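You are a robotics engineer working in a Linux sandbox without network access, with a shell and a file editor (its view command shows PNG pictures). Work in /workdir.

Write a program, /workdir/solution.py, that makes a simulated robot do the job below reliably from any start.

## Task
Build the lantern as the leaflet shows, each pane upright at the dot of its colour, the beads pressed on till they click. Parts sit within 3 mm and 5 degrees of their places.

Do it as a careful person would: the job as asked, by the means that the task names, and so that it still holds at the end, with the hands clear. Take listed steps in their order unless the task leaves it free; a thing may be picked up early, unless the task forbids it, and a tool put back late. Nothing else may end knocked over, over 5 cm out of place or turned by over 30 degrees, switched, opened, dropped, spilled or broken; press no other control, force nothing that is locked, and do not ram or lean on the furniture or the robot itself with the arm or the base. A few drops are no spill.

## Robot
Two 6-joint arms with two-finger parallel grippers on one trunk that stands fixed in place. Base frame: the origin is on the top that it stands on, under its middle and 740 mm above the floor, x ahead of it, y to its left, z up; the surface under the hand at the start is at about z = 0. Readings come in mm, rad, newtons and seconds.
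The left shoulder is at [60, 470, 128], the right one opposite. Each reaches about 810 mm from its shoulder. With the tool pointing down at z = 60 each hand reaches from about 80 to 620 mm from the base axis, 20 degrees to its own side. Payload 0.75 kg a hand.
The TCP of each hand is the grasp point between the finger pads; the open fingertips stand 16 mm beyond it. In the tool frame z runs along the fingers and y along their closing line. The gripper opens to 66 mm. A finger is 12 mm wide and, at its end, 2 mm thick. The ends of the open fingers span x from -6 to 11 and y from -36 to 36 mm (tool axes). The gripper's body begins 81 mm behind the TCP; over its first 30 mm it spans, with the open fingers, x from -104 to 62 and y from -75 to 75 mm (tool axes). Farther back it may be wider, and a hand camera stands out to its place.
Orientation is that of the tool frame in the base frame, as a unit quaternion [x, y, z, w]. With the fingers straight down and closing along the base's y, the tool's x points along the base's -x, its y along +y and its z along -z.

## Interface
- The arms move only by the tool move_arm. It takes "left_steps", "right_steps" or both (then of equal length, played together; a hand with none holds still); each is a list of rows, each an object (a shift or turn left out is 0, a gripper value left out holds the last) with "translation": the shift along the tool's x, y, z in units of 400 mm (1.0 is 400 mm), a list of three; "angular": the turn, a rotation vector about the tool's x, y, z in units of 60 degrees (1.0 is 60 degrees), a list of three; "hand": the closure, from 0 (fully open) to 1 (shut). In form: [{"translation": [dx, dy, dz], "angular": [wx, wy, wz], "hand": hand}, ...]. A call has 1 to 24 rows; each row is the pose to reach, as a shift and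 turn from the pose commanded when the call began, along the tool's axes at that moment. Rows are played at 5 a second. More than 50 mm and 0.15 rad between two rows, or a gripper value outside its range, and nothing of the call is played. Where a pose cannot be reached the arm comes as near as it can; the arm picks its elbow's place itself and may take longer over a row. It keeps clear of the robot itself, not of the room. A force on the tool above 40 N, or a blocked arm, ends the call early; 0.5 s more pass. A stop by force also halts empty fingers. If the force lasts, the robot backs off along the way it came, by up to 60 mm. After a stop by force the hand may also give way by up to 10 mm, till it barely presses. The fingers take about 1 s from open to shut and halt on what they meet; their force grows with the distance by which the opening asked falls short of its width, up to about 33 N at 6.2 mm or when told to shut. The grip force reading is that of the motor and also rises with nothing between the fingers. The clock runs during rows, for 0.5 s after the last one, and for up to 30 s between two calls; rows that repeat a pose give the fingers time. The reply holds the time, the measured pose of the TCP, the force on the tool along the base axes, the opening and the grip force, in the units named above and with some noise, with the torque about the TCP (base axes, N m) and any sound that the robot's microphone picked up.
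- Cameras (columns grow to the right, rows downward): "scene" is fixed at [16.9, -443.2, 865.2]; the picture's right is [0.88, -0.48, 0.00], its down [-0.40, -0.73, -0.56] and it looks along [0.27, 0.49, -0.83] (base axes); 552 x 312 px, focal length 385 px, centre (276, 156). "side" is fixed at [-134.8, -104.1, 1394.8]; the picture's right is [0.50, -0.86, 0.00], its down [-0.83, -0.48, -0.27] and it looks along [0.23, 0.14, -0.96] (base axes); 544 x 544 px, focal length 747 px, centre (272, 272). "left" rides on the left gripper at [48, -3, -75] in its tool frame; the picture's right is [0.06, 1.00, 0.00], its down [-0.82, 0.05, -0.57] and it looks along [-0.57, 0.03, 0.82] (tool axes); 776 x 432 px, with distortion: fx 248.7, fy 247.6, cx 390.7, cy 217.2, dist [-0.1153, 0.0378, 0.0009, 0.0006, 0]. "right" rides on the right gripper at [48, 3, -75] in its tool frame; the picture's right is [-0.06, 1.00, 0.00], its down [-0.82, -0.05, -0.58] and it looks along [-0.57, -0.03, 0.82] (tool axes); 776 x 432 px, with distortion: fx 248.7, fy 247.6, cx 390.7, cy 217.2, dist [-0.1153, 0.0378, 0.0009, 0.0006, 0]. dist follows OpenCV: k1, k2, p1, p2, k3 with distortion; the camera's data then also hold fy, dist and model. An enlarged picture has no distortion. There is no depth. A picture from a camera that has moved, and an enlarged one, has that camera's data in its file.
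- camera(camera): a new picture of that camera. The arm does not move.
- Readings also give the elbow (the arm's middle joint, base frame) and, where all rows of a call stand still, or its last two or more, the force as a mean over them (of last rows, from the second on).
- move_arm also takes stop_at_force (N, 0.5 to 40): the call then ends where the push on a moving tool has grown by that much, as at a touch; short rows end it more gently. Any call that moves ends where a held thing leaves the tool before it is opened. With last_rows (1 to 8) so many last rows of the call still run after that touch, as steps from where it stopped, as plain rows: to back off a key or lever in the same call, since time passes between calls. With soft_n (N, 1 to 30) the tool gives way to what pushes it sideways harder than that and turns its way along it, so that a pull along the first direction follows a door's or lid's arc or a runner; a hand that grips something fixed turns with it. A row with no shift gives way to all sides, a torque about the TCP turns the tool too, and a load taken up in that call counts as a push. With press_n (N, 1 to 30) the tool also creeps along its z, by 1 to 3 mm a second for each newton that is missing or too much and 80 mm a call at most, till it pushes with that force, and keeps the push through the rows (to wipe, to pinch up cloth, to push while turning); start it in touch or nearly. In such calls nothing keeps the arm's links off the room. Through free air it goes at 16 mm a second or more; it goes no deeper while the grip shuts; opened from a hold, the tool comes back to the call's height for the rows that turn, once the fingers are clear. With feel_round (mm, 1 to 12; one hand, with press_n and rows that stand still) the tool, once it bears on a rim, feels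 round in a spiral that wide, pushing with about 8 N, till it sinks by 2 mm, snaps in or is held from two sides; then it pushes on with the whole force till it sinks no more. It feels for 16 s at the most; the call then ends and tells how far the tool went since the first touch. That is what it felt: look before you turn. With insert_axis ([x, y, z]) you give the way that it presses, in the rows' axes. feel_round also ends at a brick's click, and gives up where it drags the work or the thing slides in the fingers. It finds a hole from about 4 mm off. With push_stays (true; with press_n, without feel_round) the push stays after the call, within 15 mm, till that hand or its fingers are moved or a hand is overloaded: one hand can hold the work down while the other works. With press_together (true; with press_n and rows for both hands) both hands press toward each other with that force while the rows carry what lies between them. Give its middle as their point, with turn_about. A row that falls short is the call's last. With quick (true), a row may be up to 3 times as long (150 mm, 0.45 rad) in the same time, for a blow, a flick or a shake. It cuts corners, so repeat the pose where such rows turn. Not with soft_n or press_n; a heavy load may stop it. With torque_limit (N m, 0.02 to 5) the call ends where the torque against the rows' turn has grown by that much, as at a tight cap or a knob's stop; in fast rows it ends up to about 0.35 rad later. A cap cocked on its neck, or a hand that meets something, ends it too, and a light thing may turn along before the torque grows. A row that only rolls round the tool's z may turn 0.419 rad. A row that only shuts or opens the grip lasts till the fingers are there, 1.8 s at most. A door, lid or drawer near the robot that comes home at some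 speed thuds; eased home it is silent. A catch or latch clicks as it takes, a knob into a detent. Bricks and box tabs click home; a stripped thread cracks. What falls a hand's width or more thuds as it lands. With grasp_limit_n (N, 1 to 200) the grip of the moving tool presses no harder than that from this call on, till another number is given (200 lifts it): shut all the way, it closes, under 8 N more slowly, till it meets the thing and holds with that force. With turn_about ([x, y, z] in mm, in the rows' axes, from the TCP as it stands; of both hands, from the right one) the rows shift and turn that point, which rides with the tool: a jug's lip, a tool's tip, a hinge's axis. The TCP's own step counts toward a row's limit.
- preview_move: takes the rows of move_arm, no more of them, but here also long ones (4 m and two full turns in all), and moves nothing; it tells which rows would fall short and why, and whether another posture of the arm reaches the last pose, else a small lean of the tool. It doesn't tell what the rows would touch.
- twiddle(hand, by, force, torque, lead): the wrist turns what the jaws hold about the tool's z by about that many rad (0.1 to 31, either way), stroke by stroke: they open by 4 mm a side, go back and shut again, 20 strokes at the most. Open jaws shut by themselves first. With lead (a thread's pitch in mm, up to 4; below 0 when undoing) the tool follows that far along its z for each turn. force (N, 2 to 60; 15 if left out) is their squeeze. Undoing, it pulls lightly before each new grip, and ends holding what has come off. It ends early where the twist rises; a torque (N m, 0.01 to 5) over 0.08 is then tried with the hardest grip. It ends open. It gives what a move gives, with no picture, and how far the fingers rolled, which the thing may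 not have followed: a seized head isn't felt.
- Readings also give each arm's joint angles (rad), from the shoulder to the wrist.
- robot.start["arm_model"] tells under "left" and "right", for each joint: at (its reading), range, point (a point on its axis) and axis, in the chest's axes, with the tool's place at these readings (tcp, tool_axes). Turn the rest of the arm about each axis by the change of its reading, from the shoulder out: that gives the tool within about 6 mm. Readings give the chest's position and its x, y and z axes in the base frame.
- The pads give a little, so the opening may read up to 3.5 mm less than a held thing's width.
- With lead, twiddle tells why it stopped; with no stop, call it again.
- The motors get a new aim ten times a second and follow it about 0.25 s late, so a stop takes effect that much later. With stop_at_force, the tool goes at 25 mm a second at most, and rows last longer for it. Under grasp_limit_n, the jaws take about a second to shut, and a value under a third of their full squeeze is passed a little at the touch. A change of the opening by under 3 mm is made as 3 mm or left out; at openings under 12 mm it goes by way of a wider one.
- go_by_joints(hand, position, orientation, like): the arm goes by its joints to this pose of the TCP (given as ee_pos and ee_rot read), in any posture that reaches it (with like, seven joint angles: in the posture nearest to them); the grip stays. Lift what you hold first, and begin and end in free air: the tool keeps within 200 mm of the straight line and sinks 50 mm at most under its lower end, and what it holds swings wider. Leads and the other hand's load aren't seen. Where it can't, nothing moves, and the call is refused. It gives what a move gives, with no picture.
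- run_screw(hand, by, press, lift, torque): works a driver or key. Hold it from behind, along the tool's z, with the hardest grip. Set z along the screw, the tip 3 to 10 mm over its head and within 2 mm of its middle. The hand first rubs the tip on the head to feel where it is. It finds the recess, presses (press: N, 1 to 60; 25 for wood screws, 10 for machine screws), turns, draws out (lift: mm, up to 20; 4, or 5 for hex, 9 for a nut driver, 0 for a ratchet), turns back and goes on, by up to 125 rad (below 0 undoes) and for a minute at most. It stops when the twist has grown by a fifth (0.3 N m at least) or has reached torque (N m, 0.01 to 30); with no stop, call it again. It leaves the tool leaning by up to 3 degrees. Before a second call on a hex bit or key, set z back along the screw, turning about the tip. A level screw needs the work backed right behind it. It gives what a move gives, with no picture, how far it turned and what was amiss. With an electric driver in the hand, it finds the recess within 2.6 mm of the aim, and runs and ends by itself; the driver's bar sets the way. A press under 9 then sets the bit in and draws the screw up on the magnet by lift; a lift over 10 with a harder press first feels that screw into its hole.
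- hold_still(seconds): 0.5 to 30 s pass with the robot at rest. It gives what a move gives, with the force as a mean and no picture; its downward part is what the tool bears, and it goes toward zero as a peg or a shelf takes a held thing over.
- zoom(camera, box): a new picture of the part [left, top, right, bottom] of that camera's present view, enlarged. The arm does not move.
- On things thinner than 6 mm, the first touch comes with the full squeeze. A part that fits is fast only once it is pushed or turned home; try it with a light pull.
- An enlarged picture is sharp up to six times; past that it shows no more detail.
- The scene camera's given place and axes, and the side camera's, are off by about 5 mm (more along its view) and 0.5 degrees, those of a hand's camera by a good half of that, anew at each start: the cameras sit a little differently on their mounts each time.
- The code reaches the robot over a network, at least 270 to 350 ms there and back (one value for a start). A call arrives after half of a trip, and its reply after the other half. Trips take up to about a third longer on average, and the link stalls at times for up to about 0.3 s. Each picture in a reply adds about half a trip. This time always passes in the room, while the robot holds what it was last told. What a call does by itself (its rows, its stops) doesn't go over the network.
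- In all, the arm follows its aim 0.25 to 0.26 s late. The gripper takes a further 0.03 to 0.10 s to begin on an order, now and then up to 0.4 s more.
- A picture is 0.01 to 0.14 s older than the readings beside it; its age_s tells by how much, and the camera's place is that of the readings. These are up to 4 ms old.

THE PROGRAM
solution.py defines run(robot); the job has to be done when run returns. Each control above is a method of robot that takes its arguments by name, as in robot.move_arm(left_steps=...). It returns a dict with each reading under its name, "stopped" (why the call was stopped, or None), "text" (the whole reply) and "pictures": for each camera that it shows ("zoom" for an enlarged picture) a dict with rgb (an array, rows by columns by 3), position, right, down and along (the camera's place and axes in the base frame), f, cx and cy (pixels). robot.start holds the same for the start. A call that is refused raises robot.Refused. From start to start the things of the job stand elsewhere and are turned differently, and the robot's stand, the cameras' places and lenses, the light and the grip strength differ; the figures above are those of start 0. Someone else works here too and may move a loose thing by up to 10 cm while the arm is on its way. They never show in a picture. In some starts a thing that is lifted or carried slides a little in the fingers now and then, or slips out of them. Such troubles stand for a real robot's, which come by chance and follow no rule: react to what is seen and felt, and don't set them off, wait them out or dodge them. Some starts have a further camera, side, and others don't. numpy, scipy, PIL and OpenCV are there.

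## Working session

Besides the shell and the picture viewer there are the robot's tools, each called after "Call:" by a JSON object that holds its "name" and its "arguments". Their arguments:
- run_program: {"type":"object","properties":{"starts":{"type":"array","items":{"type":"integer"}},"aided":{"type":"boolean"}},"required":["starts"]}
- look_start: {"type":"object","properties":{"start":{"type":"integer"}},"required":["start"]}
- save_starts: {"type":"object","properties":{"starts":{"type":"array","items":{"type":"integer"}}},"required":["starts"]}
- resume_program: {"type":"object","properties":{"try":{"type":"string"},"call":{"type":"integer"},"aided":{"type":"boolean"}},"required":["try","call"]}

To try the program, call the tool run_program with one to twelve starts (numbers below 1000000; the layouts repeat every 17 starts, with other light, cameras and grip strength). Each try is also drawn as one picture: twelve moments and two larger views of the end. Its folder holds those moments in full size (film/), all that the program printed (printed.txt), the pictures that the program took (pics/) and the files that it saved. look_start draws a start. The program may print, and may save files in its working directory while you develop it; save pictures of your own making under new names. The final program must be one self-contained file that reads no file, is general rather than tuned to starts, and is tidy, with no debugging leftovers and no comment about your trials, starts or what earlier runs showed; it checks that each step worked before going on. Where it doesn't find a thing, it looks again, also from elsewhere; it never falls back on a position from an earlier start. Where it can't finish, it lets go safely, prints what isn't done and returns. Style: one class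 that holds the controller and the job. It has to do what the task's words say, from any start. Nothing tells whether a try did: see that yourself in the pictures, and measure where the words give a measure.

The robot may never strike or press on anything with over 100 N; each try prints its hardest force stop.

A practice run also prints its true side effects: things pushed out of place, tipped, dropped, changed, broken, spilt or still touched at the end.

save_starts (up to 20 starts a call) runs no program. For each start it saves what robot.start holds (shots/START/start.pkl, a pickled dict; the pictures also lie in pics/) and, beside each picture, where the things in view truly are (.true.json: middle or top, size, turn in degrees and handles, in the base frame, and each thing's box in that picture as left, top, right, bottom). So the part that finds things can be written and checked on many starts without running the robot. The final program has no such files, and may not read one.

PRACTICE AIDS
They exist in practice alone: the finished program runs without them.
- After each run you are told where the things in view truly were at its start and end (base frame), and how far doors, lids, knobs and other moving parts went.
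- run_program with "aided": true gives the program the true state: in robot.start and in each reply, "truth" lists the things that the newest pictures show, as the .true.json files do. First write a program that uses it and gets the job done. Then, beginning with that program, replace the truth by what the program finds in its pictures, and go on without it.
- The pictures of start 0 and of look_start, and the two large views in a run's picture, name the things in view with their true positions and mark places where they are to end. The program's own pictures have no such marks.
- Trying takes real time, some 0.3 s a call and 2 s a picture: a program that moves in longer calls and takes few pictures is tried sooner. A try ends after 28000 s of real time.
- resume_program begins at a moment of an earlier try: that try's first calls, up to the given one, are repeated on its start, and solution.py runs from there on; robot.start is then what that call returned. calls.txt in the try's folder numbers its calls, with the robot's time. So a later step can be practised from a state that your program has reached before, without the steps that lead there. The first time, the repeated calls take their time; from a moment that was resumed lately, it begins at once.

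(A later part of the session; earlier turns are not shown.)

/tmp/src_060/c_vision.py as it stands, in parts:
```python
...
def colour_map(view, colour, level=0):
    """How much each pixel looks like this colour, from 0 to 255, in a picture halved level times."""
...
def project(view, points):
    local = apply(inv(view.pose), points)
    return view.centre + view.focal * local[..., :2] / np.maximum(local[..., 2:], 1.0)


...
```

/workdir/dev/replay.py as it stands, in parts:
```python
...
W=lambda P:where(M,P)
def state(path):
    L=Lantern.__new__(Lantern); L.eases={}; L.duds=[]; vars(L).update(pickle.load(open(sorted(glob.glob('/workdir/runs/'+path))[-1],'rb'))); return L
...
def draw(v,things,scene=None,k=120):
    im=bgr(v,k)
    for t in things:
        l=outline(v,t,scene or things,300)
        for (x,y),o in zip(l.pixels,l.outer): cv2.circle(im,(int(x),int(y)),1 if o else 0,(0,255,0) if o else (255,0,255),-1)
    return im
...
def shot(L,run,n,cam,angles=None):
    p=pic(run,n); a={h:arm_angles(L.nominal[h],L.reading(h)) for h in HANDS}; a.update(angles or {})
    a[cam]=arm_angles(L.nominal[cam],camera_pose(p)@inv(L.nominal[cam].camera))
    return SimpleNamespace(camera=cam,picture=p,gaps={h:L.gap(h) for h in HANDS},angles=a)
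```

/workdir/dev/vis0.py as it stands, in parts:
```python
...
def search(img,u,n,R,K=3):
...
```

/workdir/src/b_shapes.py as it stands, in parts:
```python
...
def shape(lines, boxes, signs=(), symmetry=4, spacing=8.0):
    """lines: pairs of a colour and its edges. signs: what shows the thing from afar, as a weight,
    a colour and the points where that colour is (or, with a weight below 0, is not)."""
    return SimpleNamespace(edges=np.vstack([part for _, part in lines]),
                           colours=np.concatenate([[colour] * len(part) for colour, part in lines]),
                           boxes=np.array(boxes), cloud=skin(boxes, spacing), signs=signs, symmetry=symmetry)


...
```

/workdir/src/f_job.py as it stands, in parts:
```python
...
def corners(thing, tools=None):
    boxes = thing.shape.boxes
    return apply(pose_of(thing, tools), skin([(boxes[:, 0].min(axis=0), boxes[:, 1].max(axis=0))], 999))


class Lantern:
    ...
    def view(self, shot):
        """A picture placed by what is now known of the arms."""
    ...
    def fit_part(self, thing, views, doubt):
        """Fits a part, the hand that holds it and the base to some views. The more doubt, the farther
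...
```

```bash
cd /workdir && sed -n 800,1170p src/f_job.py
```

```text
            angles = arm_angles(arm, own[0].tools[hand])
            usual, now = tool_pose(arm, np.array([angles + arm.usual - arm.offsets, angles])) @ shift(z=-WRIST)
            wrists = [loose(hand, play_of(2.3, 0.75), inv(usual) @ now)]
            play = np.r_[2.5, 1, 2.5, np.array([1.5, 3, 1.5]) * DEG * (0.3 if thing.kind == "bead" else 1)]
            part = loose(thing, play * np.minimum(doubt, (5, 1.5, 5, 2.5, 5, 2.5)), thing.local @ inv(thing.gripped))
        for width in SEARCHES[doubt]:
            seek(views, base, scene, width)
            for eye in eyes:
                seek([eye.subject], eye, scene, width, [self.base])
            for wrist in wrists:
                seek(own, part, scene, width / doubt)
                seek(views, wrist, scene, width, [self.base, thing])
            seek(views, part, scene, width / doubt)
        posts = [loose(t, np.eye(6)[5] * 2 * DEG, shift(*-t.local[:3, 3]) @ t.local)
                 for t in scene if t.seated and t.kind == "post" and t is not thing]
        shares = refine(views, [part, base] + eyes + wrists + posts, scene, firm=0.25)
        built = np.array([shares[id(t)] for t in scene if rides_on(t, self.base)])
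        found = SimpleNamespace(share=shares[id(thing)][0] * (built[:, 0] @ built[:, 1] > 0.4 * built[:, 1].sum()),
                                count=shares[id(thing)][1], poses=[t.local for t in scene], doubt=doubt,
                                off=arm_angles(arm, own[0].tools[hand]) - angles if own else None)
        for other, local in zip(scene, before):
            other.local = local
        return found

    def measure(self, thing, views, doubts):
        """Finds a part and the base in some views, with growing doubt till the part is seen well.
        What a wider fit hides of the part counts as not found. Returns whether they were found."""
        best, least, count = None, LEAST[thing.kind], 1
        for doubt in doubts:
            found = self.fit_part(thing, views, doubt)
            count = max(found.count, 0.9 * count)
            found.share *= found.count / count
            if found.share > (best.share + 0.12 if best else least):
                best = found
            if best and best.share > least + (0.2 if doubt >= 1 else 0.4):
                break
        if not best:
            return False
        for other, local in zip(self.scene, best.poses):
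            other.local = local
        if best.off is not None:
            self.correct(thing.parent, best.off)
            thing.gripped = thing.local if best.doubt >= 1 else thing.gripped
        return True

    def marks(self):
        """Points that show where the base is."""
        return apply(self.base.local, np.vstack([oblong(PITCH, PITCH, ROD_TIP), oblong(50, 50, DECK)]))

    def mouth(self, seat, thing):
        """Points round the place where a part enters its seat."""
        return apply(self.base.local @ seat, oblong(*thing.shape.boxes[0, 1, :2], ENTRY[thing.kind] + 2))

    def line_up(self, hand, seat):
        """Brings a hand's load over its seat and measures both. Returns the seat, turned as suits."""
        thing = self.load(hand)
        grip = inv(thing.local)
        seat = seat @ ways_round(thing.kind)[self.seat_costs(hand, thing, seat, grip[None])[:, 0].argmin()]
        hover = shift(z=HOVER - seat[2, 3]) @ self.base.local @ seat @ grip
        if not span(arm_angles(self.arms[hand], hover), self.angles(hand)) < 30:
            self.park(OTHER[hand])
            self.go_to(hand, hover)
        along = (self.base.local @ seat)[:3, 0] if thing.kind == "pane" else None
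        views = self.watch(hand, thing, np.vstack([self.marks()] + 2 * [self.mouth(seat, thing)]), along)
        if not self.measure(thing, views, (1, 5)):
            raise RuntimeError(f"the {thing.kind} or the base isn't where it should be")
        return seat

    def steer(self, thing, seat):
        """Where on the base a held part is steered to. A pane follows its posts, which may have turned on
        their rods. The light, held by its flame, is tipped a little to keep the gripper off the rods."""
        if thing.hold == "flame":
            return seat @ twist(np.r_[0, 0, 0, 5 * DEG * np.cross(thing.local[Z, :3], (0, 0, 1))])
        if thing.kind != "pane":
            return seat
        posts, offsets = [t.local for t in self.scene if t.seated and t.kind == "post"], []
        for side in (-1, 1):
            post = min(posts, key=lambda pose: np.linalg.norm(pose[:3, 3] - apply(seat, (side * PITCH, 0, 0))))
            offsets.append(-side * 9.7 * np.clip(post[1, 0], -0.07, 0.07))
        return seat @ shift(y=np.mean(offsets)) @ turn(Z, (offsets[1] - offsets[0]) / 65)

    def over(self, hand, seat, height):
        """The tool's pose that puts its load so high above a seat."""
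        thing = self.load(hand)
        return shift(z=height) @ self.base.local @ self.steer(thing, seat) @ inv(thing.local)

    def look_close(self, hand, seat):
        """Measures a hand's load and its seat anew, from where the cameras are. Returns whether it could."""
        thing = self.load(hand)
        shown = np.vstack(self.mouth(seat, thing) + skin([box(16, 16, -25, 30)], 99)[:, None])
        whole = np.vstack([corners(self.base), corners(thing, self.tools())])
        views = [self.look(OTHER[hand], shown), self.look(hand, whole)]
        return self.measure(thing, views, (0.25, 1, 5))

    def poise(self, hand, seat, height):
        """Lowers a load to a height above its seat till it stands true there. Each time it first
        swings a little aside, so that the joints come the same way and miss by the same. Returns
        whether nothing stopped it."""
        thing, pose = self.load(hand), self.over(hand, seat, height)
        marks = apply(thing.local, oblong(*thing.shape.boxes[0, 1, :2] / 2, 0))
        path = arm_angles(self.arms[hand], shift(z=np.array([6, 7, 7, 6, 4, 2, 0, 0])) @ pose)
        path[1:3] += (0.005, 0, 0, 0.005, 0, 0.008)
        for count in range(6):
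            if not self.play(hand, path):
                return False
            miss = np.linalg.norm(apply(self.tool(hand) - pose, marks) * (1, 1, 0.4), axis=1).max()
            self.note(hand, seat, f"poise {miss:.1f}")
            if miss < 0.6 + 0.12 * count:
                break
            self.make_up(hand, pose, 0.8 if miss > 2.5 else 0.35)
        return True

    def sink(self, hand, pose, foot, end, most, stride):
        """Lowers the tool by strides to a height above a pose, or till something snaps. Where it
        sticks, it pushes straight down at its point foot, harder each time, with so many N at most.
        Returns the height that it got to."""
        arm, drive, snaps, force = self.arms[hand], self.drives[hand], self.snaps, 0
        height = self.tool(hand)[2, 3] - pose[2, 3]
        while height > end + 1.2 and force <= most and self.snaps == snaps:
            aim = height - 1.5 if force else max(height - stride, end - 1.5)
            drive.goal = arm_angles(arm, shift(z=height) @ pose)
            push = force * push_lead(arm, drive.goal, foot)
            going = self.slide(hand, shift(z=aim) @ pose, min(stride / 3, 2.5), push)
            before, height = height, self.tool(hand)[2, 3] - pose[2, 3]
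            self.note(hand, pose, f"sink {aim:.1f} {force}", foot)
            if not going:
                return height
            if abs(height - aim) < 2.5:
                self.make_up(hand, shift(z=height) @ pose, 0.3)
            force = 0 if height < before - min(stride / 2 + force / 10, 3) else force + 5
        drive.goal = arm_angles(arm, shift(z=height) @ pose)
        self.play(hand, [drive.goal] * 2)
        self.note(hand, pose, "eased", foot)
        return height

    def lower(self, hand, seat, end, most, stride=4):
        return self.sink(hand, self.over(hand, seat, 0), self.load(hand).local[:3, 3], end, most, stride)

    def touch(self, hand, seat):
        """Lowers a load a little way into its seat, or onto the rim. Returns the height that it got to."""
        kind = self.load(hand).kind
        if not self.poise(hand, seat, ENTRY[kind] + 2.5):
            return np.inf
        return self.lower(hand, seat, 2.5 if kind == "light" else ENTRY[kind] - 6.5, TOUCH[kind])

    def tip_in(self, hand, seat):
        """Sets the light on its ring tipped, with its low edge well inside, draws that edge against the
        ring and rights the light there. Returns the height that it got to."""
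        thing = self.load(hand)
        axis, grips = unit(thing.local[Y, :3] * (1, 1, 0)), inv(thing.local)[None]
        tip = min((twist(np.r_[0, 0, 0, angle * DEG * axis]) for angle in (7, -7)),
                  key=lambda tip: self.seat_costs(hand, thing, seat @ tip, grips)[0, 0])
        downhill, tip = unit(tip[:2, Z]), tip @ inv(self.steer(thing, np.eye(4)))
        height, against = self.touch(hand, seat @ shift(*-1.5 * downhill) @ tip), seat @ shift(*2 * downhill)
        if height < 7 and all(self.slide(hand, self.over(hand, pose, 1), 2) for pose in (against @ tip, against)):
            self.note(hand, seat, f"tipped {downhill}")
            return self.lower(hand, against, -1, 0)
        return max(height, 7)

    def enter(self, hand, seat):
        """Gets a load started into its seat, by light touches along a spiral from its middle. Returns
        whether it is."""
        thing, snaps, phase = self.load(hand), self.snaps, self.rng.uniform(0, 2 * np.pi)
        entry = ENTRY[thing.kind]
        inside = entry - {"light": 1.6, "bead": 4.6}.get(thing.kind, 3.5)
        self.slide(hand, self.over(hand, seat, entry + 10), 4)
        for count in range(7):
            aim = seat @ shift(*apply(turn(Z, phase + 2.4 * count), (0.27 * count, 0, 0)))
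            if not self.look_close(hand, seat):
                return False
            height = self.tip_in(hand, aim) if thing.kind == "light" else self.touch(hand, aim)
            if self.snaps > snaps or height == np.inf:
                return self.snaps > snaps
            if height < inside:
                if not self.look_close(hand, seat):
                    return self.snaps > snaps
                x, y, z = apply(self.tool(hand) - self.over(hand, seat, 0), thing.local[:3, 3])
                if z < inside + 0.5 and np.hypot(x, y) < 4:
                    return True
            self.slide(hand, self.over(hand, aim, entry + 8), 3)
        return False

    def push_home(self, hand, seat):
        """Gets a load into its seat from above. Returns whether it may be let go."""
        thing, snaps = self.load(hand), self.snaps
        cost = self.seat_costs(hand, thing, self.steer(thing, seat), inv(thing.local)[None])[0, 0]
        if not (np.isfinite(cost) and self.enter(hand, seat)):
            return False
        if thing.kind == "bead":
            if self.snaps == snaps:
                self.lower(hand, seat, -5.5, 30)
            return True
        height = self.lower(hand, seat, 1.0, 15, 12)
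        return height < LOOSE[thing.kind] and self.lower(hand, seat, min(height, 2) - 2, 0) < LOOSE[thing.kind]

    def insert(self, hand, step):
        """Puts a hand's load into its seat and lets go, or else lifts it out again."""
        thing, seat = self.load(hand), self.line_up(hand, step.seat)
        step.snaps, top = self.snaps, self.tool(hand)[2, 3]
        try:
            if self.push_home(hand, seat) or not self.holds(hand, thing):
                step.thing, step.hand, step.seat, thing.seated = thing, hand, seat, True
                self.let_go(hand, self.base)
        finally:
            if self.load(hand):
                thing.misses += 1
                self.slide(hand, shift(z=top - self.tool(hand)[2, 3]) @ self.tool(hand), 4)

    def press_top(self, hand, bead):
        """Presses a bead that sits on its rod with the shut fingers, which lean as when they held it."""
        pose, tips = pose_of(bead) @ inv(bead.gripped), np.array([(x, bead.gripped[1, 3], 16) for x in (-4, 5)])
        tip = tips[apply(pose, tips)[:, 2].argmin()]
        pose = shift(*apply(pose_of(bead), (0, 0, 18)) - apply(pose, tip)) @ pose
        self.go_to(hand, shift(z=35) @ pose, 0)
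        if self.settle(hand, shift(z=6) @ pose, 1.5, 4):
            self.sink(hand, pose, tip, -12, 35, 4)
        self.slide(hand, shift(z=35) @ pose)

    def inspect(self, step):
        """Finds a part that has been let go at its seat, from new places if need be."""
        thing = step.thing
        for attempt in range(3):
            if attempt == 2:
                self.look_again()
            thing.local, points = step.seat, self.marks()
            shown = np.vstack([points, corners(thing)])
            views = self.watch(step.hand, thing, points) if attempt else [self.look(hand, shown) for hand in HANDS]
            if self.measure(thing, views, (1, 5) if attempt else (1,)):
                return
        self.scene, step.thing = [t for t in self.scene if t is not thing], None
        raise RuntimeError(f"the {thing.kind} isn't seen at its place")

    def check(self, step):
        """Whether a part that has been let go sits right. A bead that hasn't snapped is pressed."""
        thing = step.thing
        for presses in range(4):
            self.inspect(step)
            middle = thing.shape.boxes[0].mean(axis=0)
            off, lean = apply(thing.local - step.seat, middle), np.linalg.norm(thing.local[:2, 2])
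            snapped = thing.kind == "bead" and self.snaps > step.snaps
            self.note(None, None, f"check {off} {lean / DEG:.1f} {snapped}")
            if not snapped and (np.hypot(*off[:2]) > 3 or off[2] > 3 + 3 * (thing.kind == "bead") or lean > 4 * DEG):
                step.thing, thing.seated = None, False
                return False
            if thing.kind != "bead" or (snapped and presses) or (off[2] < 0.8 and (snapped or presses > 1)):
                thing.local = shift(*step.seat[:3, 3]) if thing.kind == "post" else step.seat
                return True
            self.press_top(step.hand, thing)
        raise RuntimeError("a bead doesn't snap on")

    def set_down(self, hand, spot):
        """Stands a hand's load on the table."""
        thing = self.load(hand)
        grip = inv(thing.local)
        spot = spot @ ways_round(thing.kind)[self.table_costs(hand, thing, spot, grip[None])[:, 0].argmin()]
        self.park(OTHER[hand])
        self.go_to(hand, shift(z=LIFT) @ spot @ grip)
        self.slide(hand, shift(z=-2) @ spot @ grip, 4)
        self.let_go(hand, None)
        thing.local = shift(*(thing.local - spot)[:2, 3]) @ spot

    def hand_over(self, hand, spot, taking):
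        """Passes a hand's load to the other one."""
        thing, taker = self.load(hand), OTHER[hand]
        self.park(taker)
        self.go_to(hand, spot @ inv(thing.local))
        views = self.watch(hand, thing, np.zeros((0, 3)), spot[:3, Y])
        if not self.locate(thing, views, play_of(2.5, 2.5)):
            raise RuntimeError(f"the {thing.kind} isn't seen in the hand")
        self.go_to(taker, pose_of(thing, self.tools()) @ taking @ shift(z=-BACK), GRIPS[thing.hold].opening)
        self.locate(thing, [self.look(taker, corners(thing, self.tools()))], play_of(1, 0.5))
        self.close_on(taker, thing, taking)
        self.set_gap(hand, GRIPS[thing.hold].opening)
        self.slide(hand, self.tool(hand) @ shift(z=-BACK))

    def fetch(self, step):
        """Picks up a part for a step. Returns the hand that holds it."""
        alike = [t for t in self.scene if t.kind == step.kind and t.colour == step.colour]
        spare = sorted((t for t in alike if not t.seated), key=lambda t: -t.likeness)
        needed = STOCK.get(step.kind, 1) - sum(t.seated for t in alike)
        spare = [t for t in spare if t.parent is self.base] or spare[:needed]
        if not spare:
            raise RuntimeError(f"a {step.kind} is missing")
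        thing, hand, grip = self.choose(spare, step.seat)
        self.take(hand, thing, grip)
        return hand

    def advance(self, step):
        """Takes a part one stage nearer to its seat."""
        hand = next((hand for hand in HANDS if self.load(hand)), None) or self.fetch(step)
        thing = self.load(hand)
        if not self.holds(hand, thing):
            raise RuntimeError(f"the {thing.kind} has left the fingers")
        way = self.way_on(hand, thing, inv(thing.local)[None], np.zeros(1), step.seat)
        if not np.isfinite(way.cost):
            raise RuntimeError(f"the {thing.kind} can't be brought to its place as it is held")
        if way.spot is None:
            self.insert(hand, step)
        elif way.taking is None:
            self.set_down(hand, way.spot)
        else:
            self.hand_over(hand, way.spot, way.taking)

    def recover(self):
        """After trouble: forgets what has left the fingers, and looks where everything is."""
        for hand in HANDS:
            if self.load(hand):
                self.load(hand).misses += 1
                if not self.shut_on(hand, self.load(hand)):
                    self.scene = [t for t in self.scene if t.parent != hand]
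        self.look_again()

    def do(self, step):
        """Gets one part into its seat and makes sure of it."""
        troubles, lost = 0, False
        for _ in range(16):
            try:
                if lost:
                    self.recover()
                lost = False
                if step.thing is None:
                    self.advance(step)
                if step.thing is not None and self.check(step):
                    return
            except self.troubles as trouble:
                troubles, lost = troubles + 1, True
                if troubles > 6:
                    raise
                print(f"Looking again, as {trouble}.")
        raise RuntimeError(f"the {step.kind} doesn't go into its place")

    def clear(self, hand):
        """Sets down what a hand still holds, if need be as it hangs in the fingers, and takes the hand away."""
        thing = self.load(hand)
        if thing and self.holds(hand, thing):
            hanging = turn(Y, np.pi) @ thing.local
            hanging[2, 3] -= apply(hanging, thing.shape.cloud)[:, 2].min()
            spots = (spot for thing.rest in (thing.rest, hanging) for spot in self.free_spots(thing)
                     if np.isfinite(self.table_costs(hand, thing, spot, inv(thing.local)[None]).min()))
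            if (spot := next(spots, None)) is None:
                raise RuntimeError(f"there is no room to set the {thing.kind} down")
            self.set_down(hand, spot)
        self.park(hand)

    def build(self):
        """Does the whole job, or as much of it as can be done."""
        left = []
        try:
            self.survey()
            left = self.steps()
            while left:
                self.do(left[0])
                left.pop(0)
            print("The lantern is built.")
        except self.troubles as trouble:
            parts = [f"{step.colour} pane" if step.colour else step.kind for step in left] or ["all parts"]
            print(f"Stopped, as {trouble}. Not fitted: {', '.join(parts)}.")
        for hand in sorted(HANDS, key=lambda hand: self.load(hand) is None):
            try:
                self.clear(hand)
            except self.troubles as trouble:
                print(f"The {hand} hand stays where it is, as {trouble}.")


def run(robot):
    Lantern(robot).build()
```

```bash
cd /workdir && grep -n -i "trouble\|Looking\|measure\|took\|handed" runs/063_start158/log.txt | sed -n 1,400p | awk -F: '$1>0' | tail -60 | cut -c1-220; cat dev/wrap.py | head -120
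```

```text
116:[233 530s] measure True part (-0.0 0.0 0.0|-0.1 -0.0 -0.0) base (0.0 0.1 0.0|0.0 0.0 -0.0) wr [-0.  -0.1 -0.3] S93  ba83/385 po93/160 po90/148 po94/143 li71/139 [0.2, -0.3]
133:[251 562s] measure True part (-0.1 0.1 0.0|0.0 -0.1 -0.0) base (-0.3 -0.0 0.0|0.0 0.0 0.1) wr  S91  ba74/392 po91/180 po93/162 po97/143 li72/125 [57.3, 0.2, -0.3]
140:[260 584s] CHECKPOINT took_post real 611 cpu 40
141:[268 600s] measure True part (0.2 0.3 -0.4|-0.3 -0.1 -0.0) base (-0.0 -0.1 0.0|0.0 0.0 -0.1) wr [0.  0.3 0.9] S93  ba84/585 po93/216 po94/219 po87/202 po92/228 li78/118 [0.0, -0.0, -0.3]
143:[271 604s] measure True part (-0.0 -0.0 0.1|0.1 0.1 0.0) base (0.0 -0.4 0.0|0.0 0.0 0.0) wr [ 0.3 -0.7 -0.8] S93  ba79/377 po93/156 po90/159 po72/100 po92/170 li65/149 [0.0, 0.5, -0.4]
148:[277 614s] measure True part (0.0 0.0 -0.0|-0.1 -0.0 0.0) base (0.0 -0.1 0.0|0.0 0.0 -0.0) wr [-0.2  0.2  0.6] S93  ba86/360 po93/149 po90/158 po73/105 po90/152 li69/153 [0.1, 0.6, -0.5]
163:[293 642s] measure True part (-0.0 0.2 -0.2|-0.0 -0.1 0.2) base (-0.1 0.3 0.0|0.0 0.0 -0.0) wr  S83  ba78/348 po83/181 po91/147 po85/134 po95/161 li65/160 [0.2, -0.0, 0.1, -1.2]
171:[304 670s] CHECKPOINT took_pane real 715 cpu 46
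172:[313 692s] measure True part (0.2 -0.3 0.5|-0.1 -0.4 -0.2) base (-0.5 -1.2 0.0|0.0 0.0 -0.0) wr [ 0.9 -0.8  0.6] S70  ba80/425 pa70/361 po81/117 po92/155 po89/209 po82/206 li63/162 [0.1, -0.6, -0.2, -0.0]
174:[316 698s] measure True part (-0.0 0.0 0.1|-0.0 0.1 -0.1) base (-0.0 -0.1 0.0|0.0 0.0 0.1) wr [-0.3  0.1 -0.2] S87 0.25:87/1:87 ba71/236 pa87/243 po96/52 po90/90 po82/82 po83/139 li59/67 [-0.1, -0.9, 0.1, -0.2]
183:[327 719s] measure True part (-1.5 0.1 3.4|0.2 1.4 -0.1) base (0.0 0.1 0.0|0.0 0.0 0.0) wr [-0.2  0.2 -0.3] S87 0.25:71/1:87 ba72/237 pa87/240 po98/52 po90/90 po85/81 po86/140 li57/68 [-0.1, -0.8, 0.1, 0.0]
189:[334 732s] measure True part (-0.0 0.0 0.2|0.0 0.1 -0.0) base (0.2 -0.1 0.0|0.0 0.0 -0.1) wr [ 0.2 -0.2  0.1] S83 0.25:83/1:82 ba79/239 pa83/233 po96/50 po93/89 po74/81 po88/144 li58/72 [0.1, -0.7, 0.1, 0.3]
204:[350 761s] measure True part (-1.1 0.0 0.1|-0.2 0.7 -0.1) base (-0.1 0.6 0.0|0.0 0.0 0.0) wr  S82  ba70/300 pa82/117 po86/136 po96/133 po84/139 po86/186 li68/160 [-0.0, -0.3, -0.2, 0.2]
212:[361 790s] CHECKPOINT took_pane real 883 cpu 55
213:[371 817s] measure True part (-1.3 -0.4 0.3|0.1 0.2 0.6) base (0.4 -0.3 0.0|0.0 0.0 -0.0) wr [ 0.7 -0.3  0. ] S89  ba74/461 pa63/119 pa89/385 po90/144 po88/226 po71/192 po89/224 li72/173 [-0.4, -0.1, 0.2, -0.2]
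215:[374 822s] measure True part (-0.1 -0.0 0.1|0.1 0.0 -0.1) base (-0.3 -0.0 0.0|0.0 0.0 -0.1) wr [-0.4  0.2 -0.2] S72 0.25:72/1:71 ba77/288 pa88/77 pa72/225 po89/83 po83/129 po81/149 po76/127 li61/139 [-0.1, -0.2, 0.1,
223:[383 839s] measure True part (0.1 0.0 0.1|-0.1 0.0 0.0) base (-0.3 0.2 0.0|0.0 0.0 0.0) wr [-0.2  0.2  0.2] S67 0.25:67/1:68/5:69 ba81/297 pa87/70 pa67/214 po83/80 po84/136 po81/159 po70/127 li59/140 [-0.1, -0.1, 0.2
237:[398 868s] measure True part (-0.2 0.2 -0.5|-0.3 -0.1 0.3) base (-0.1 -0.0 0.0|0.0 0.0 0.1) wr  S99  ba73/308 pa77/66 pa99/121 po93/159 po79/165 po83/122 po85/143 li67/162 [-2.0, -0.1, 0.2, -0.0]
245:[410 897s] CHECKPOINT took_pane real 1028 cpu 64
246:[418 920s] measure True part (-8.7 -0.0 14.4|-0.2 18.3 -0.4) base (0.2 -0.5 0.0|0.0 0.0 0.1) wr [-0.2 -0.9  0.4] S91 1:11/5:91 ba69/351 pa53/120 pa51/98 pa91/376 po80/148 po97/68 po93/151 po88/201 li60/84 [-1.2, 0.8,
252:[438 990s] CHECKPOINT handed real 1150 cpu 84
256:[459 1039s] CHECKPOINT handed real 1207 cpu 85
260:[476 1081s] CHECKPOINT handed real 1257 cpu 87
261:[486 1110s] measure True part (-0.2 0.5 -2.1|-0.1 -0.4 -0.1) base (0.1 1.3 0.0|0.0 0.0 0.0) wr [0.2 0.3 1. ] S85  ba69/400 pa94/99 pa52/181 pa85/390 po82/138 po90/222 po88/189 po88/134 li74/95 [-1.2, -0.0, -0.0, -0.3
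263:[489 1115s] measure True part (-0.0 0.0 -0.2|0.1 0.0 0.0) base (0.0 0.3 0.0|0.0 0.0 0.1) wr [ 0.2  0.1 -0.6] S89 0.25:89/1:84 ba71/202 pa98/86 pa36/142 pa89/242 po71/53 po90/151 po87/129 po92/55 li70/90 [-0.3, 0.2, -
270:[497 1129s] measure True part (-0.1 0.0 0.1|-0.0 0.2 -0.1) base (-0.4 0.4 0.0|0.0 0.0 0.1) wr [-0.3  0.2  0.1] S89 0.25:89/1:90 ba74/210 pa100/86 pa39/150 pa89/227 po44/70 po91/148 po84/134 po90/54 li71/90 [-0.2, -0.
287:[515 1160s] measure True part (0.2 0.1 -0.6|-0.2 -0.1 0.2) base (0.1 -0.3 0.0|0.0 0.0 -0.1) wr  S86  ba76/315 pa98/67 pa19/171 pa86/105 po67/144 po92/142 po95/192 po82/117 li68/141 [-1.4, 0.1, -0.4, -1.4]
295:[527 1189s] CHECKPOINT took_pane real 1414 cpu 94
296:[537 1214s] measure False part (0.0 -0.0 0.0|-0.0 -0.0 0.0) base (0.0 0.0 0.0|0.0 0.0 0.0) wr [0. 0. 0.] S37 1:37/5:41 ba60/404 pa85/139 pa84/108 pa74/238 pa37/355 po86/134 po94/91 po70/188 po87/178 li79/98 [-1.4, 0.
298:[537 1214s] CHECKPOINT trouble real 1447 cpu 99
307:[565 1301s] measure False part (0.0 -0.0 0.0|-0.0 -0.0 0.0) base (0.0 -0.0 0.0|0.0 0.0 0.0) wr [0. 0. 0.] S45 1:45/5:49 ba67/361 pa79/143 pa96/134 pa75/284 pa45/405 po81/136 po87/97 po64/185 po87/186 li66/109 [-1.4, 
309:[565 1301s] CHECKPOINT trouble real 1559 cpu 110
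321:[602 1397s] CHECKPOINT handed real 1678 cpu 119
325:[622 1444s] CHECKPOINT handed real 1732 cpu 120
326:[630 1463s] measure True part (-12.2 -0.8 -5.4|0.5 -9.7 0.4) base (-1.0 -0.6 0.0|0.0 0.0 0.3) wr [ 0.1 -0.1  0.1] S54 1:48/5:54 ba62/430 pa84/135 pa58/139 pa73/244 pa54/331 po88/145 po90/105 po79/194 po88/202 li77/97
328:[633 1471s] measure True part (0.3 -0.7 0.6|-0.6 0.0 2.8) base (-0.1 -0.7 0.0|0.0 0.0 0.2) wr [-0.2 -0.5 -0.2] S74 0.25:48/1:74 ba61/175 pa90/62 pa97/48 pa81/188 pa74/188 po6/16 po100/37 po78/123 po86/94 li89/38 [-0.
338:[645 1495s] measure True part (0.4 -0.2 0.2|1.3 0.8 -0.1) base (-0.2 -0.2 0.0|0.0 0.0 -0.0) wr [-0.1 -0.5  0.2] S52 0.25:45/1:52/5:48 ba61/170 pa87/56 pa100/47 pa80/190 pa52/194 po94/36 po69/127 po90/99 li83/37 [-0.0
348:[657 1520s] measure True part (0.8 -1.1 -0.1|-1.3 -0.6 1.9) base (0.6 0.4 0.0|0.0 0.0 -0.5) wr [0.1 0.4 0.1] S79 0.25:53/1:79 ba63/191 pa97/67 pa100/48 pa78/189 pa79/183 po5/20 po93/102 po77/134 po92/101 li72/51 [0.1
359:[669 1544s] measure True part (3.4 1.6 9.6|2.7 4.9 -4.9) base (-1.1 0.4 0.0|0.0 0.0 0.2) wr [ 0.5 -0.4 -0.4] S67 0.25:15/1:37/5:67 ba74/186 pa89/65 pa100/49 pa81/193 pa67/191 po0/4 po90/10 po73/126 po89/76 li75/36 [-
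360:[672 1550s] measure True part (-2.0 -0.8 -8.6|-2.9 -7.4 1.9) base (-0.0 0.2 0.0|0.0 0.0 0.1) wr [-0.6  0.1  0.2] S83 0.25:36/1:39/5:83 ba64/225 pa89/66 pa81/58 pa81/186 pa83/186 po80/25 po96/102 po83/128 po89/69 li84
370:[683 1574s] measure True part (0.1 -1.2 0.8|-0.5 -0.3 2.6) base (-0.0 0.0 0.0|0.0 0.0 -0.0) wr [-0.1 -0.1  0. ] S86 0.25:53/1:86 ba59/161 pa91/61 pa100/47 pa79/194 pa86/183 po95/103 po77/130 po88/78 li70/30 [-0.0, -0
378:[695 1598s] measure False part (0.0 -0.0 0.0|-0.0 0.0 -0.0) base (0.0 -0.0 0.0|0.0 0.0 -0.0) wr [0. 0. 0.] S16 1:16/5:46 ba55/324 pa83/132 pa88/119 pa77/228 pa16/353 po87/77 po87/87 po72/209 po86/161 li37/69 [-0.0, -
380:[695 1598s] CHECKPOINT trouble real 2043 cpu 141
392:[734 1708s] CHECKPOINT handed real 2182 cpu 150
396:[755 1757s] CHECKPOINT handed real 2243 cpu 152
397:[763 1776s] measure False part (0.0 -0.0 0.0|-0.0 0.0 -0.0) base (0.0 0.0 0.0|0.0 0.0 0.0) wr [0. 0. 0.] S36 1:36/5:44 ba69/421 pa81/141 pa62/140 pa74/241 pa36/351 po88/153 po87/178 po86/189 po86/210 li71/96 [-0.0, -
399:[763 1776s] CHECKPOINT trouble real 2270 cpu 156
408:[789 1853s] measure False part (0.0 -0.0 0.0|-0.0 0.0 -0.0) base (-0.0 -0.0 0.0|0.0 0.0 -0.0) wr [0. 0. 0.] S37 1:37/5:48 ba62/440 pa78/128 pa51/123 pa73/212 pa37/325 po89/142 po92/92 po88/187 po88/206 li71/96 [-0.0,
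410:[789 1853s] CHECKPOINT trouble real 2376 cpu 167
422:[822 1943s] CHECKPOINT handed real 2491 cpu 176
426:[842 1987s] CHECKPOINT handed real 2545 cpu 177
427:[852 2013s] measure False part (0.0 0.0 0.0|0.0 -0.0 0.0) base (0.0 0.0 0.0|0.0 0.0 0.0) wr [0. 0. 0.] S40 1:40/5:43 ba67/435 pa85/135 pa64/137 pa76/246 pa40/354 po89/148 po83/111 po83/190 po85/202 li68/96 [-0.0, -0.
429:[852 2013s] CHECKPOINT trouble real 2581 cpu 181
438:[877 2086s] measure True part (0.1 -0.2 -0.0|-0.1 -0.3 -0.1) base (-1.0 -0.4 0.0|0.0 0.0 0.1) wr [ 0.4 -0.4  0.2] S54 1:54/5:53 ba61/345 pa80/107 pa49/114 pa87/259 pa54/352 po88/120 po92/85 po82/178 po90/226 li67/58 
440:[880 2094s] measure True part (-0.1 -0.1 -0.2|-0.1 -0.2 0.1) base (-1.0 -0.7 0.0|0.0 0.0 0.0) wr [-0.8 -0.9  0.3] S59 0.25:59/1:61/5:68 ba70/182 pa85/68 pa69/83 pa85/190 pa59/222 po80/36 po82/39 po72/118 po87/99 li62
449:[891 2116s] measure True part (-1.9 -0.7 6.9|3.2 -9.5 0.1) base (-0.3 -0.2 0.0|0.0 0.0 -0.1) wr [ 0.2  0.1 -0.2] S63 0.25:50/1:54/5:63 ba58/201 pa89/68 pa61/83 pa84/187 pa63/226 po79/39 po70/41 po74/125 po89/99 li84/
455:[899 2131s] measure True part (-0.2 -0.1 -0.1|-0.0 -0.3 -0.0) base (-0.1 0.0 0.0|0.0 0.0 -0.0) wr [ 0.  -0.1  0.1] S60 0.25:60/1:64/5:68 ba76/162 pa88/72 pa100/51 pa83/190 pa60/241 po70/27 po95/22 po75/128 po84/73 li
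465:[910 2155s] measure True part (-0.0 0.0 0.0|-0.0 -0.1 -0.0) base (-0.1 0.1 0.0|0.0 0.0 -0.0) wr [-0.3  0.3 -0.9] S60 0.25:60/1:62/5:62 ba67/168 pa94/75 pa100/51 pa82/193 pa60/236 po40/32 po84/13 po77/133 po78/74 li68
477:[937 2223s] CHECKPOINT handed real 2858 cpu 206
481:[955 2263s] CHECKPOINT handed real 2906 cpu 207
"""Development wrapper: logs, overlays, checkpoints."""
import sys,os,pickle,time,traceback,glob; sys.path[:0]=['/workdir/dev','/workdir']
import numpy as np, cv2
np.set_printoptions(precision=2,suppress=True,linewidth=200)
cv2.setNumThreads(1)
class Spy:
    def __init__(s,robot,log): s.r=robot; s.n=0; s.start=robot.start; s.Refused=robot.Refused; s.log=log; s.truth=robot.start.get('truth'); s.t=robot.start.get('time',0)
    def __getattr__(s,name):
        def f(**k):
            s.n+=1
            try: r=getattr(s.r,name)(**k)
            except s.Refused as e: s.log('REFUSED',name,e); raise
            s.t=r.get('time',s.t); s.last=r
            if r.get('truth'): s.truth=r['truth']
            extra=[l for l in r['text'].split('\n') if l and not l.startswith(('time','left_','right_','chest','left joints','right joints','stops so far'))]
            if (name not in('zoom','camera') or 'heard' in r['text']) and (extra or r['stopped']): s.log('  NOTE',name,r['stopped'],extra)
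            return r
        return f
def make(M):
    class Dev(M.Lantern):
        def __init__(s,robot,state=None):
            s.logf=open('log.txt','w'); spy=Spy(robot,s.log); s.npic=0; s.t0=time.time()
            if state: s.eases={}; s.duds=[]; vars(s).update(pickle.load(open(state,'rb'))); s.robot=spy; spy.n=s.calls; s.troubles=(RuntimeError,robot.Refused)
            else: M.Lantern.__init__(s,spy)
        def log(s,*a): print(f'[{s.robot.n} {s.robot.t:.0f}s]',*a,file=s.logf,flush=True)
        def save(s,tag):
            s.calls=s.robot.n; pickle.dump({k:v for k,v in vars(s).items() if k not in('robot','logf','t0','troubles','eases')},open(f'ck_{s.calls:04d}_{tag}.pkl','wb')); s.log('CHECKPOINT',tag,f'real {time.time()-s.t0:.0f} cpu {time.process_time():.0f}')
        def draw(s,views,tag,things=None):
            for v in views:
                im=np.clip(v.rgb/v.balance*120,0,255).astype(np.uint8)[...,::-1].copy()
                for t in things or s.scene:
                    l=M.outline(v,t,s.scene+[x for x in things or [] if not any(x is y for y in s.scene)],250)
                    for (x,y),o in zip(l.pixels,l.outer): cv2.circle(im,(int(x),int(y)),1 if o else 0,(0,255,0) if o else (255,0,255),-1)
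                s.npic+=1; cv2.putText(im,f'{s.npic} c{s.robot.n} {tag}',(4,18),0,.6,(0,255,255),2); cv2.imwrite(f'v{s.npic:03d}_{tag}.jpg',im)
    def trace(name,show=lambda s,a,r:'',before=None):
        if not hasattr(M.Lantern,name): return
        f=getattr(M.Lantern,name)
        def g(s,*a,**k):
            if before: before(s,a)
            try: r=f(s,*a,**k)
            except Exception as e:
                if not getattr(e,'seen',0): e.seen=1; s.log('RAISE in',name,repr(e))
                raise
            x=show(s,a,r)
            if x is not None: s.log(name,x)
            return r
        setattr(Dev,name,g)
    import importlib.util
    exec(open('/workdir/dev/traces.py').read(),dict(M=M,trace=trace,np=np,Dev=Dev,pickle=pickle))
    return Dev
def where(M,P): v=M.untwist(P); return f'({v[0]:.1f} {v[1]:.1f} {v[2]:.1f}|{np.degrees(v[3]):.1f} {np.degrees(v[4]):.1f} {np.degrees(v[5]):.1f})'
```

```bash
cd /workdir/dev && cat > pale.py <<'EOF'
from replay import *
from slid import case as _c
def case(run,n,tag='trouble'):
    L=state(f'{run}/ck_{n:04d}_{tag}*')
    for t in L.scene: vars(t).setdefault('rest',np.eye(4))
    thing=next(t for t in L.scene if t.parent in HANDS); h=thing.parent
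    z=[int(l.split()[0]) for l in open(f'/workdir/runs/{run}/calls.txt') if l.strip().endswith('zoom')]
    z=[i for i in z if i<=n][-3:]
    shots=[shot(L,run,z[0],OTHER[h]),shot(L,run,z[1],OTHER[h]),shot(L,run,z[2],h)]
    return L,thing,shots
if __name__=='__main__':
    ims=[]
    for n in map(int,sys.argv[1:]):
        L,thing,shots=case('063_start158',n); views=[L.view(s) for s in shots]; before=thing.local
        print([round(L.fit_part(thing,views,d).share,2) for d in (0.25,1,5)])
        f=L.fit_part(thing,views,5)
        for t,p in zip(L.scene,f.poses): t.local=p
        print(n,W(thing.local@inv(before)), W(inv(before)@thing.local))
        col=thing.shape.colours[0]
        ims.append(np.hstack([draw(v,[thing],L.scene,150) for v in views]))
        ims.append(np.hstack([cv2.cvtColor(colour_map(v,col),cv2.COLOR_GRAY2BGR) for v in views]))
    cv2.imwrite('/workdir/m1.png',cv2.resize(np.vstack(ims),None,fx=.8,fy=.8,interpolation=cv2.INTER_AREA))
EOF
OMP_NUM_THREADS=1 python3 pale.py 537 763
```

```text
[np.float64(0.36), np.float64(0.41), np.float64(0.53)]
537 (-3.3 -0.4 4.3|-0.2 6.6 0.0) (-7.9 -0.1 -4.4|0.2 6.6 -0.1)
[np.float64(0.39), np.float64(0.48), np.float64(0.4)]
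763 (1.2 0.4 -9.3|1.9 -20.4 -0.6) (29.4 -1.7 14.1|-1.7 -20.4 1.0)
```

View /workdir/m1.png

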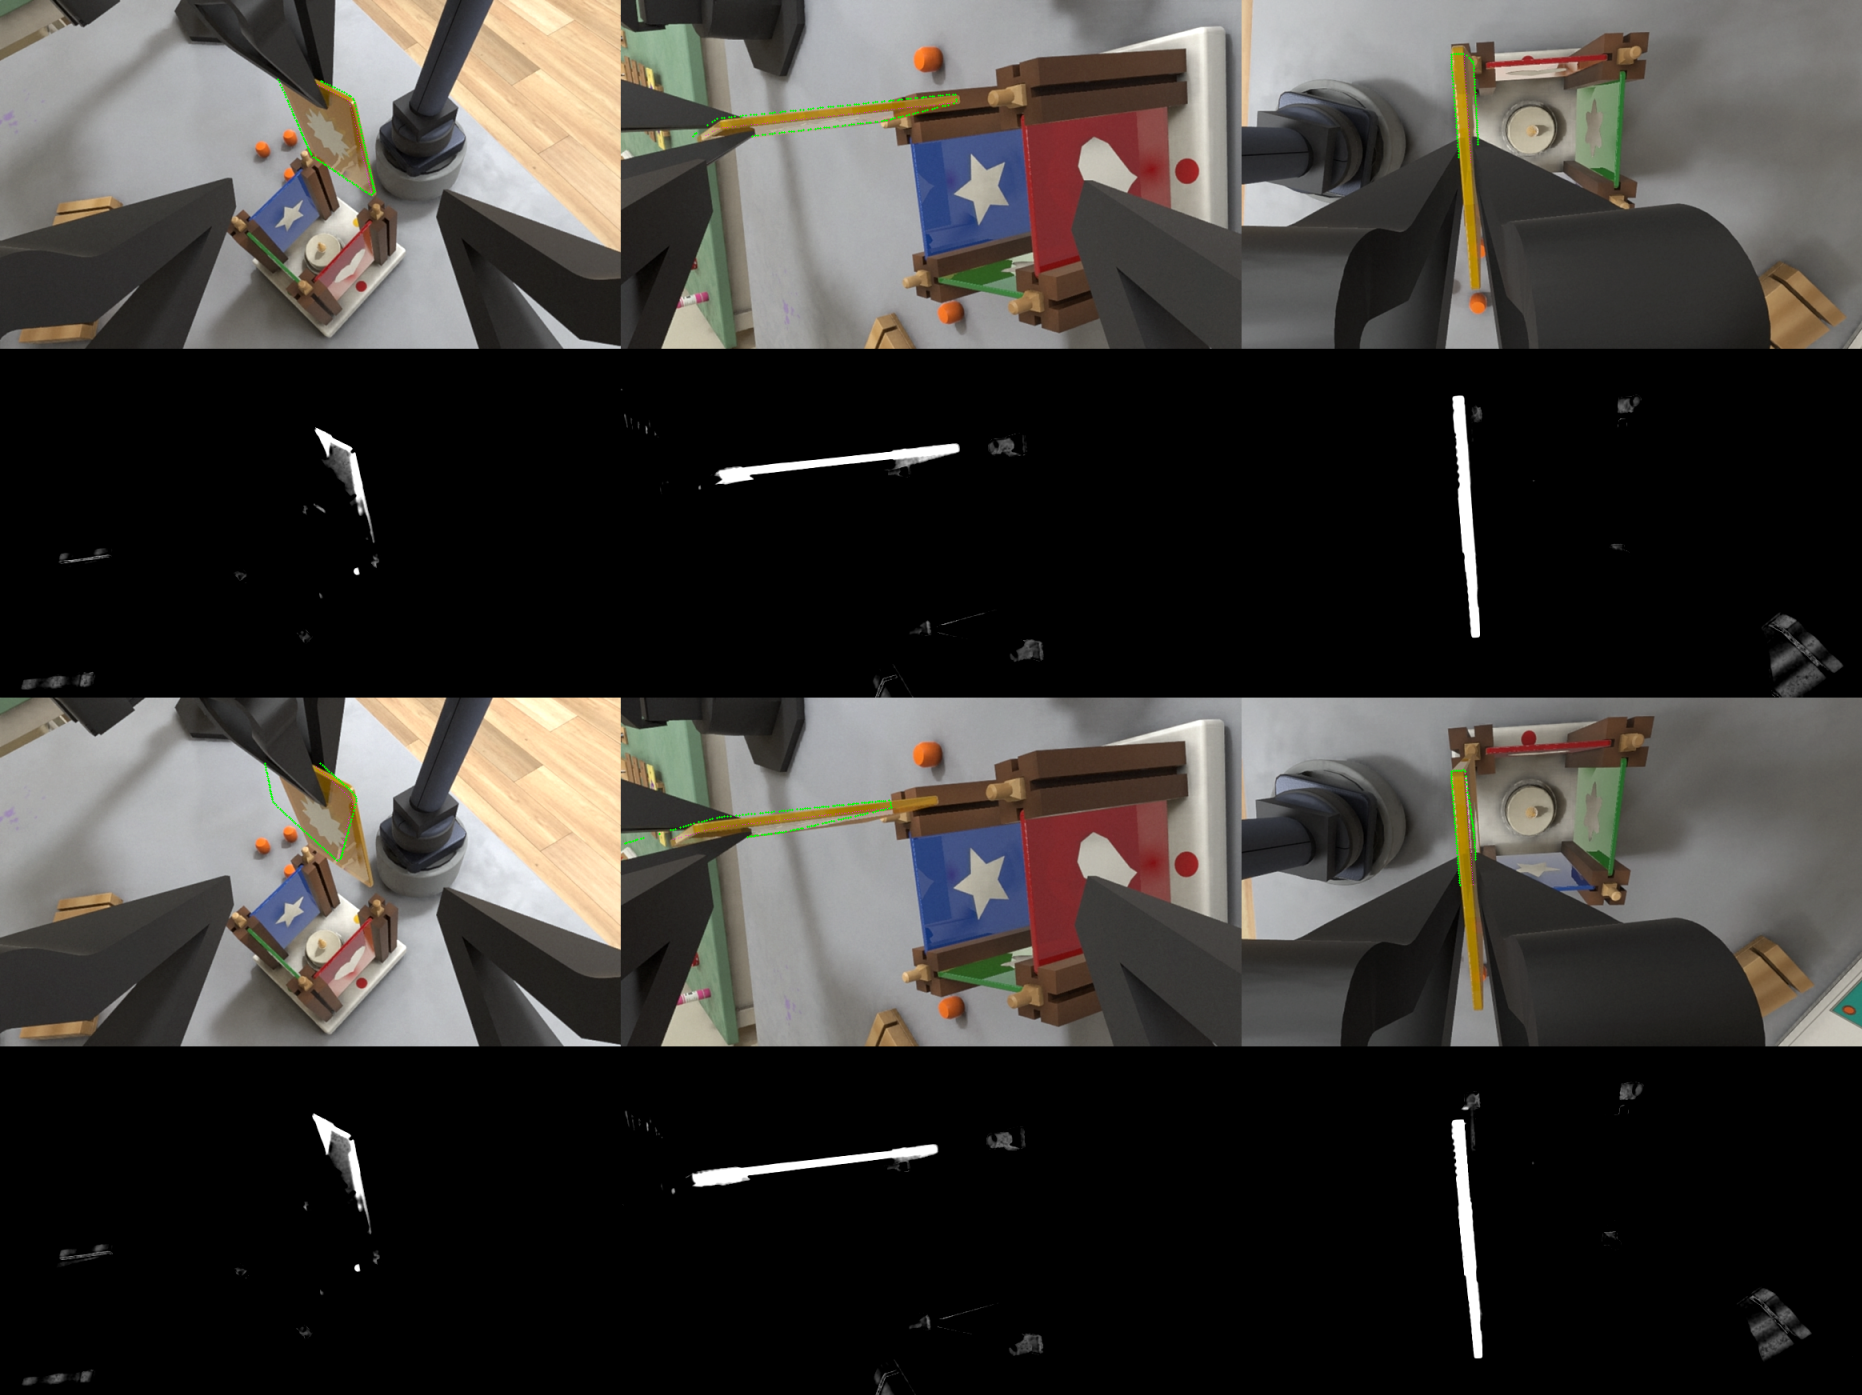

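```bash
cd /workdir && cat > dev/stat_pane.py <<'EOF'
import re,glob,collections,numpy as np,sys
res=collections.defaultdict(list); low=[]
for f in sorted(glob.glob('/workdir/runs/0[56]*/log.txt')):
    k=0; held=False
    for l in open(f):
        if 'CHECKPOINT took_pane' in l: held=True
        if 'CHECKPOINT fit_pane' in l: k+=1; held=False
        if held and ' measure ' in l and k<4:
            m=re.search(r' S(\d+)',l)
            if m:
                res[k].append(int(m[1]))
                if int(m[1])<62: low.append((f.split('/')[-2],k,l.split(']')[0][1:].split()[0],int(m[1])))
for k,v in sorted(res.items()): print(['green','blue','red','yellow'][k],len(v),np.percentile(v,[2,10,25,50,75]))
print(low)
EOF
python3 dev/stat_pane.py; ls -d runs/0[56]*/ | wc -l; ls runs/0[56]*/ck_*lined* | wc -l; df -h /workdir | tail -1
```

```text
green 169 [58.72 66.   71.   83.   91.  ]
blue 192 [60. 69. 78. 85. 91.]
red 215 [53.56 64.4  71.   82.   89.  ]
yellow 231 [43. 57. 67. 78. 88.]
[('050_start101', 0, '339', 61), ('050_start101', 3, '541', 55), ('050_start101', 3, '550', 59), ('050_start101', 3, '559', 53), ('050_start101', 3, '569', 55), ('050_start101', 3, '646', 59), ('050_start101', 3, '649', 52), ('050_start102', 3, '1073', 55), ('050_start105', 3, '605', 61), ('050_start105', 3, '608', 45), ('050_start105', 3, '679', 59), ('050_start106', 1, '435', 57), ('050_start106', 2, '517', 58), ('050_start106', 2, '598', 60), ('050_start106', 2, '607', 60), ('050_start107', 1, '376', 59), ('050_start107', 1, '379', 60), ('050_start107', 1, '388', 60), ('050_start107', 1, '419', 60), ('050_start107', 3, '521', 59), ('050_start107', 3, '549', 60), ('050_start99', 0, '312', 53), ('051_start110', 1, '379', 58), ('051_start110', 2, '414', 59), ('051_start110', 2, '422', 57), ('051_start114',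 2, '473', 60), ('051_start116', 0, '321', 60), ('051_start116', 0, '338', 58), ('051_start116', 2, '406', 56), ('051_start116', 2, '414', 58), ('051_start116', 3, '473', 59), ('051_start117', 0, '378', 42), ('051_start119', 2, '490', 53), ('051_start119', 2, '502', 53), ('051_start119', 3, '569', 56), ('062_start136', 2, '457', 55), ('062_start136', 2, '460', 39), ('062_start136', 2, '469', 47), ('062_start136', 2, '521', 61), ('062_start136', 2, '533', 57), ('062_start136', 2, '542', 53), ('062_start136', 3, '607', 59), ('062_start153', 0, '383', 58), ('062_start153', 2, '534', 58), ('062_start153', 2, '542', 59), ('062_start153', 3, '576', 52), ('063_start158', 3, '537', 37), ('063_start158', 3, '565', 45), ('063_start158', 3, '630', 54), ('063_start158', 3, '645', 52), ('063_start158', 3, '695', 16), ('063_start158', 3, '763', 36), ('063_start158', 3, '789', 37), ('063_start158', 3, '852', 40), ('063_start158', 3, '877', 54), ('063_start158', 3, '880', 59), ('063_start158', 3, '899', 60), ('063_start158', 3, '910', 60), ('063_start161', 1, '392', 60), ('063_start163', 3, '868', 55), ('063_start163', 3, '871', 61), ('063_start163', 3, '878', 59), ('063_start163', 3, '887', 59), ('063_start163', 3, '906', 54), ('063_start163', 3, '941', 57), ('063_start163', 3, '944', 56), ('063_start163', 3, '956', 54), ('063_start163', 3, '967', 52), ('063_start163', 3, '979', 56), ('063_start163', 3, '989', 57), ('063_start163', 3, '996', 61)]
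84
606
/dev/vda        252G   33G   50G  40% /
```

```bash
cd /workdir/dev && cat > pale2.py <<'EOF'
from pale import *
CASES=[('050_start101',541),('050_start105',605),('062_start136',457),('063_start163',868),('051_start119',490)]
if __name__=='__main__':
    ims=[]
    for run,n in CASES:
        try: L,thing,shots=case(run,n,'lined')
        except Exception as e: print(run,n,e); continue
        views=[L.view(s) for s in shots]; before=thing.local
        print(run,n,[round(L.fit_part(thing,views,d).share,2) for d in (0.25,1,5)])
        col=thing.shape.colours[0]
        row=[]
        for v in views:
            px=project(v,corners(thing,v.tools)); c=(px.min(0)+px.max(0))/2; x0=int(np.clip(c[0]-160,0,776-320)); y0=int(np.clip(c[1]-160,0,432-320))
            row+=[draw(v,[thing],L.scene,150)[y0:y0+320,x0:x0+320],cv2.cvtColor(colour_map(v,col),cv2.COLOR_GRAY2BGR)[y0:y0+320,x0:x0+320]]
        ims.append(np.hstack(row))
    cv2.imwrite('/workdir/m1.png',np.vstack(ims))
EOF
OMP_NUM_THREADS=1 python3 pale2.py
```

```text
050_start101 541 list index out of range
050_start105 605 [np.float64(0.58), np.float64(0.58), np.float64(0.59)]
062_start136 457 [np.float64(0.43), np.float64(0.46), np.float64(0.46)]
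063_start163 868 [np.float64(0.54), np.float64(0.55), np.float64(0.57)]
051_start119 490 list index out of range
```

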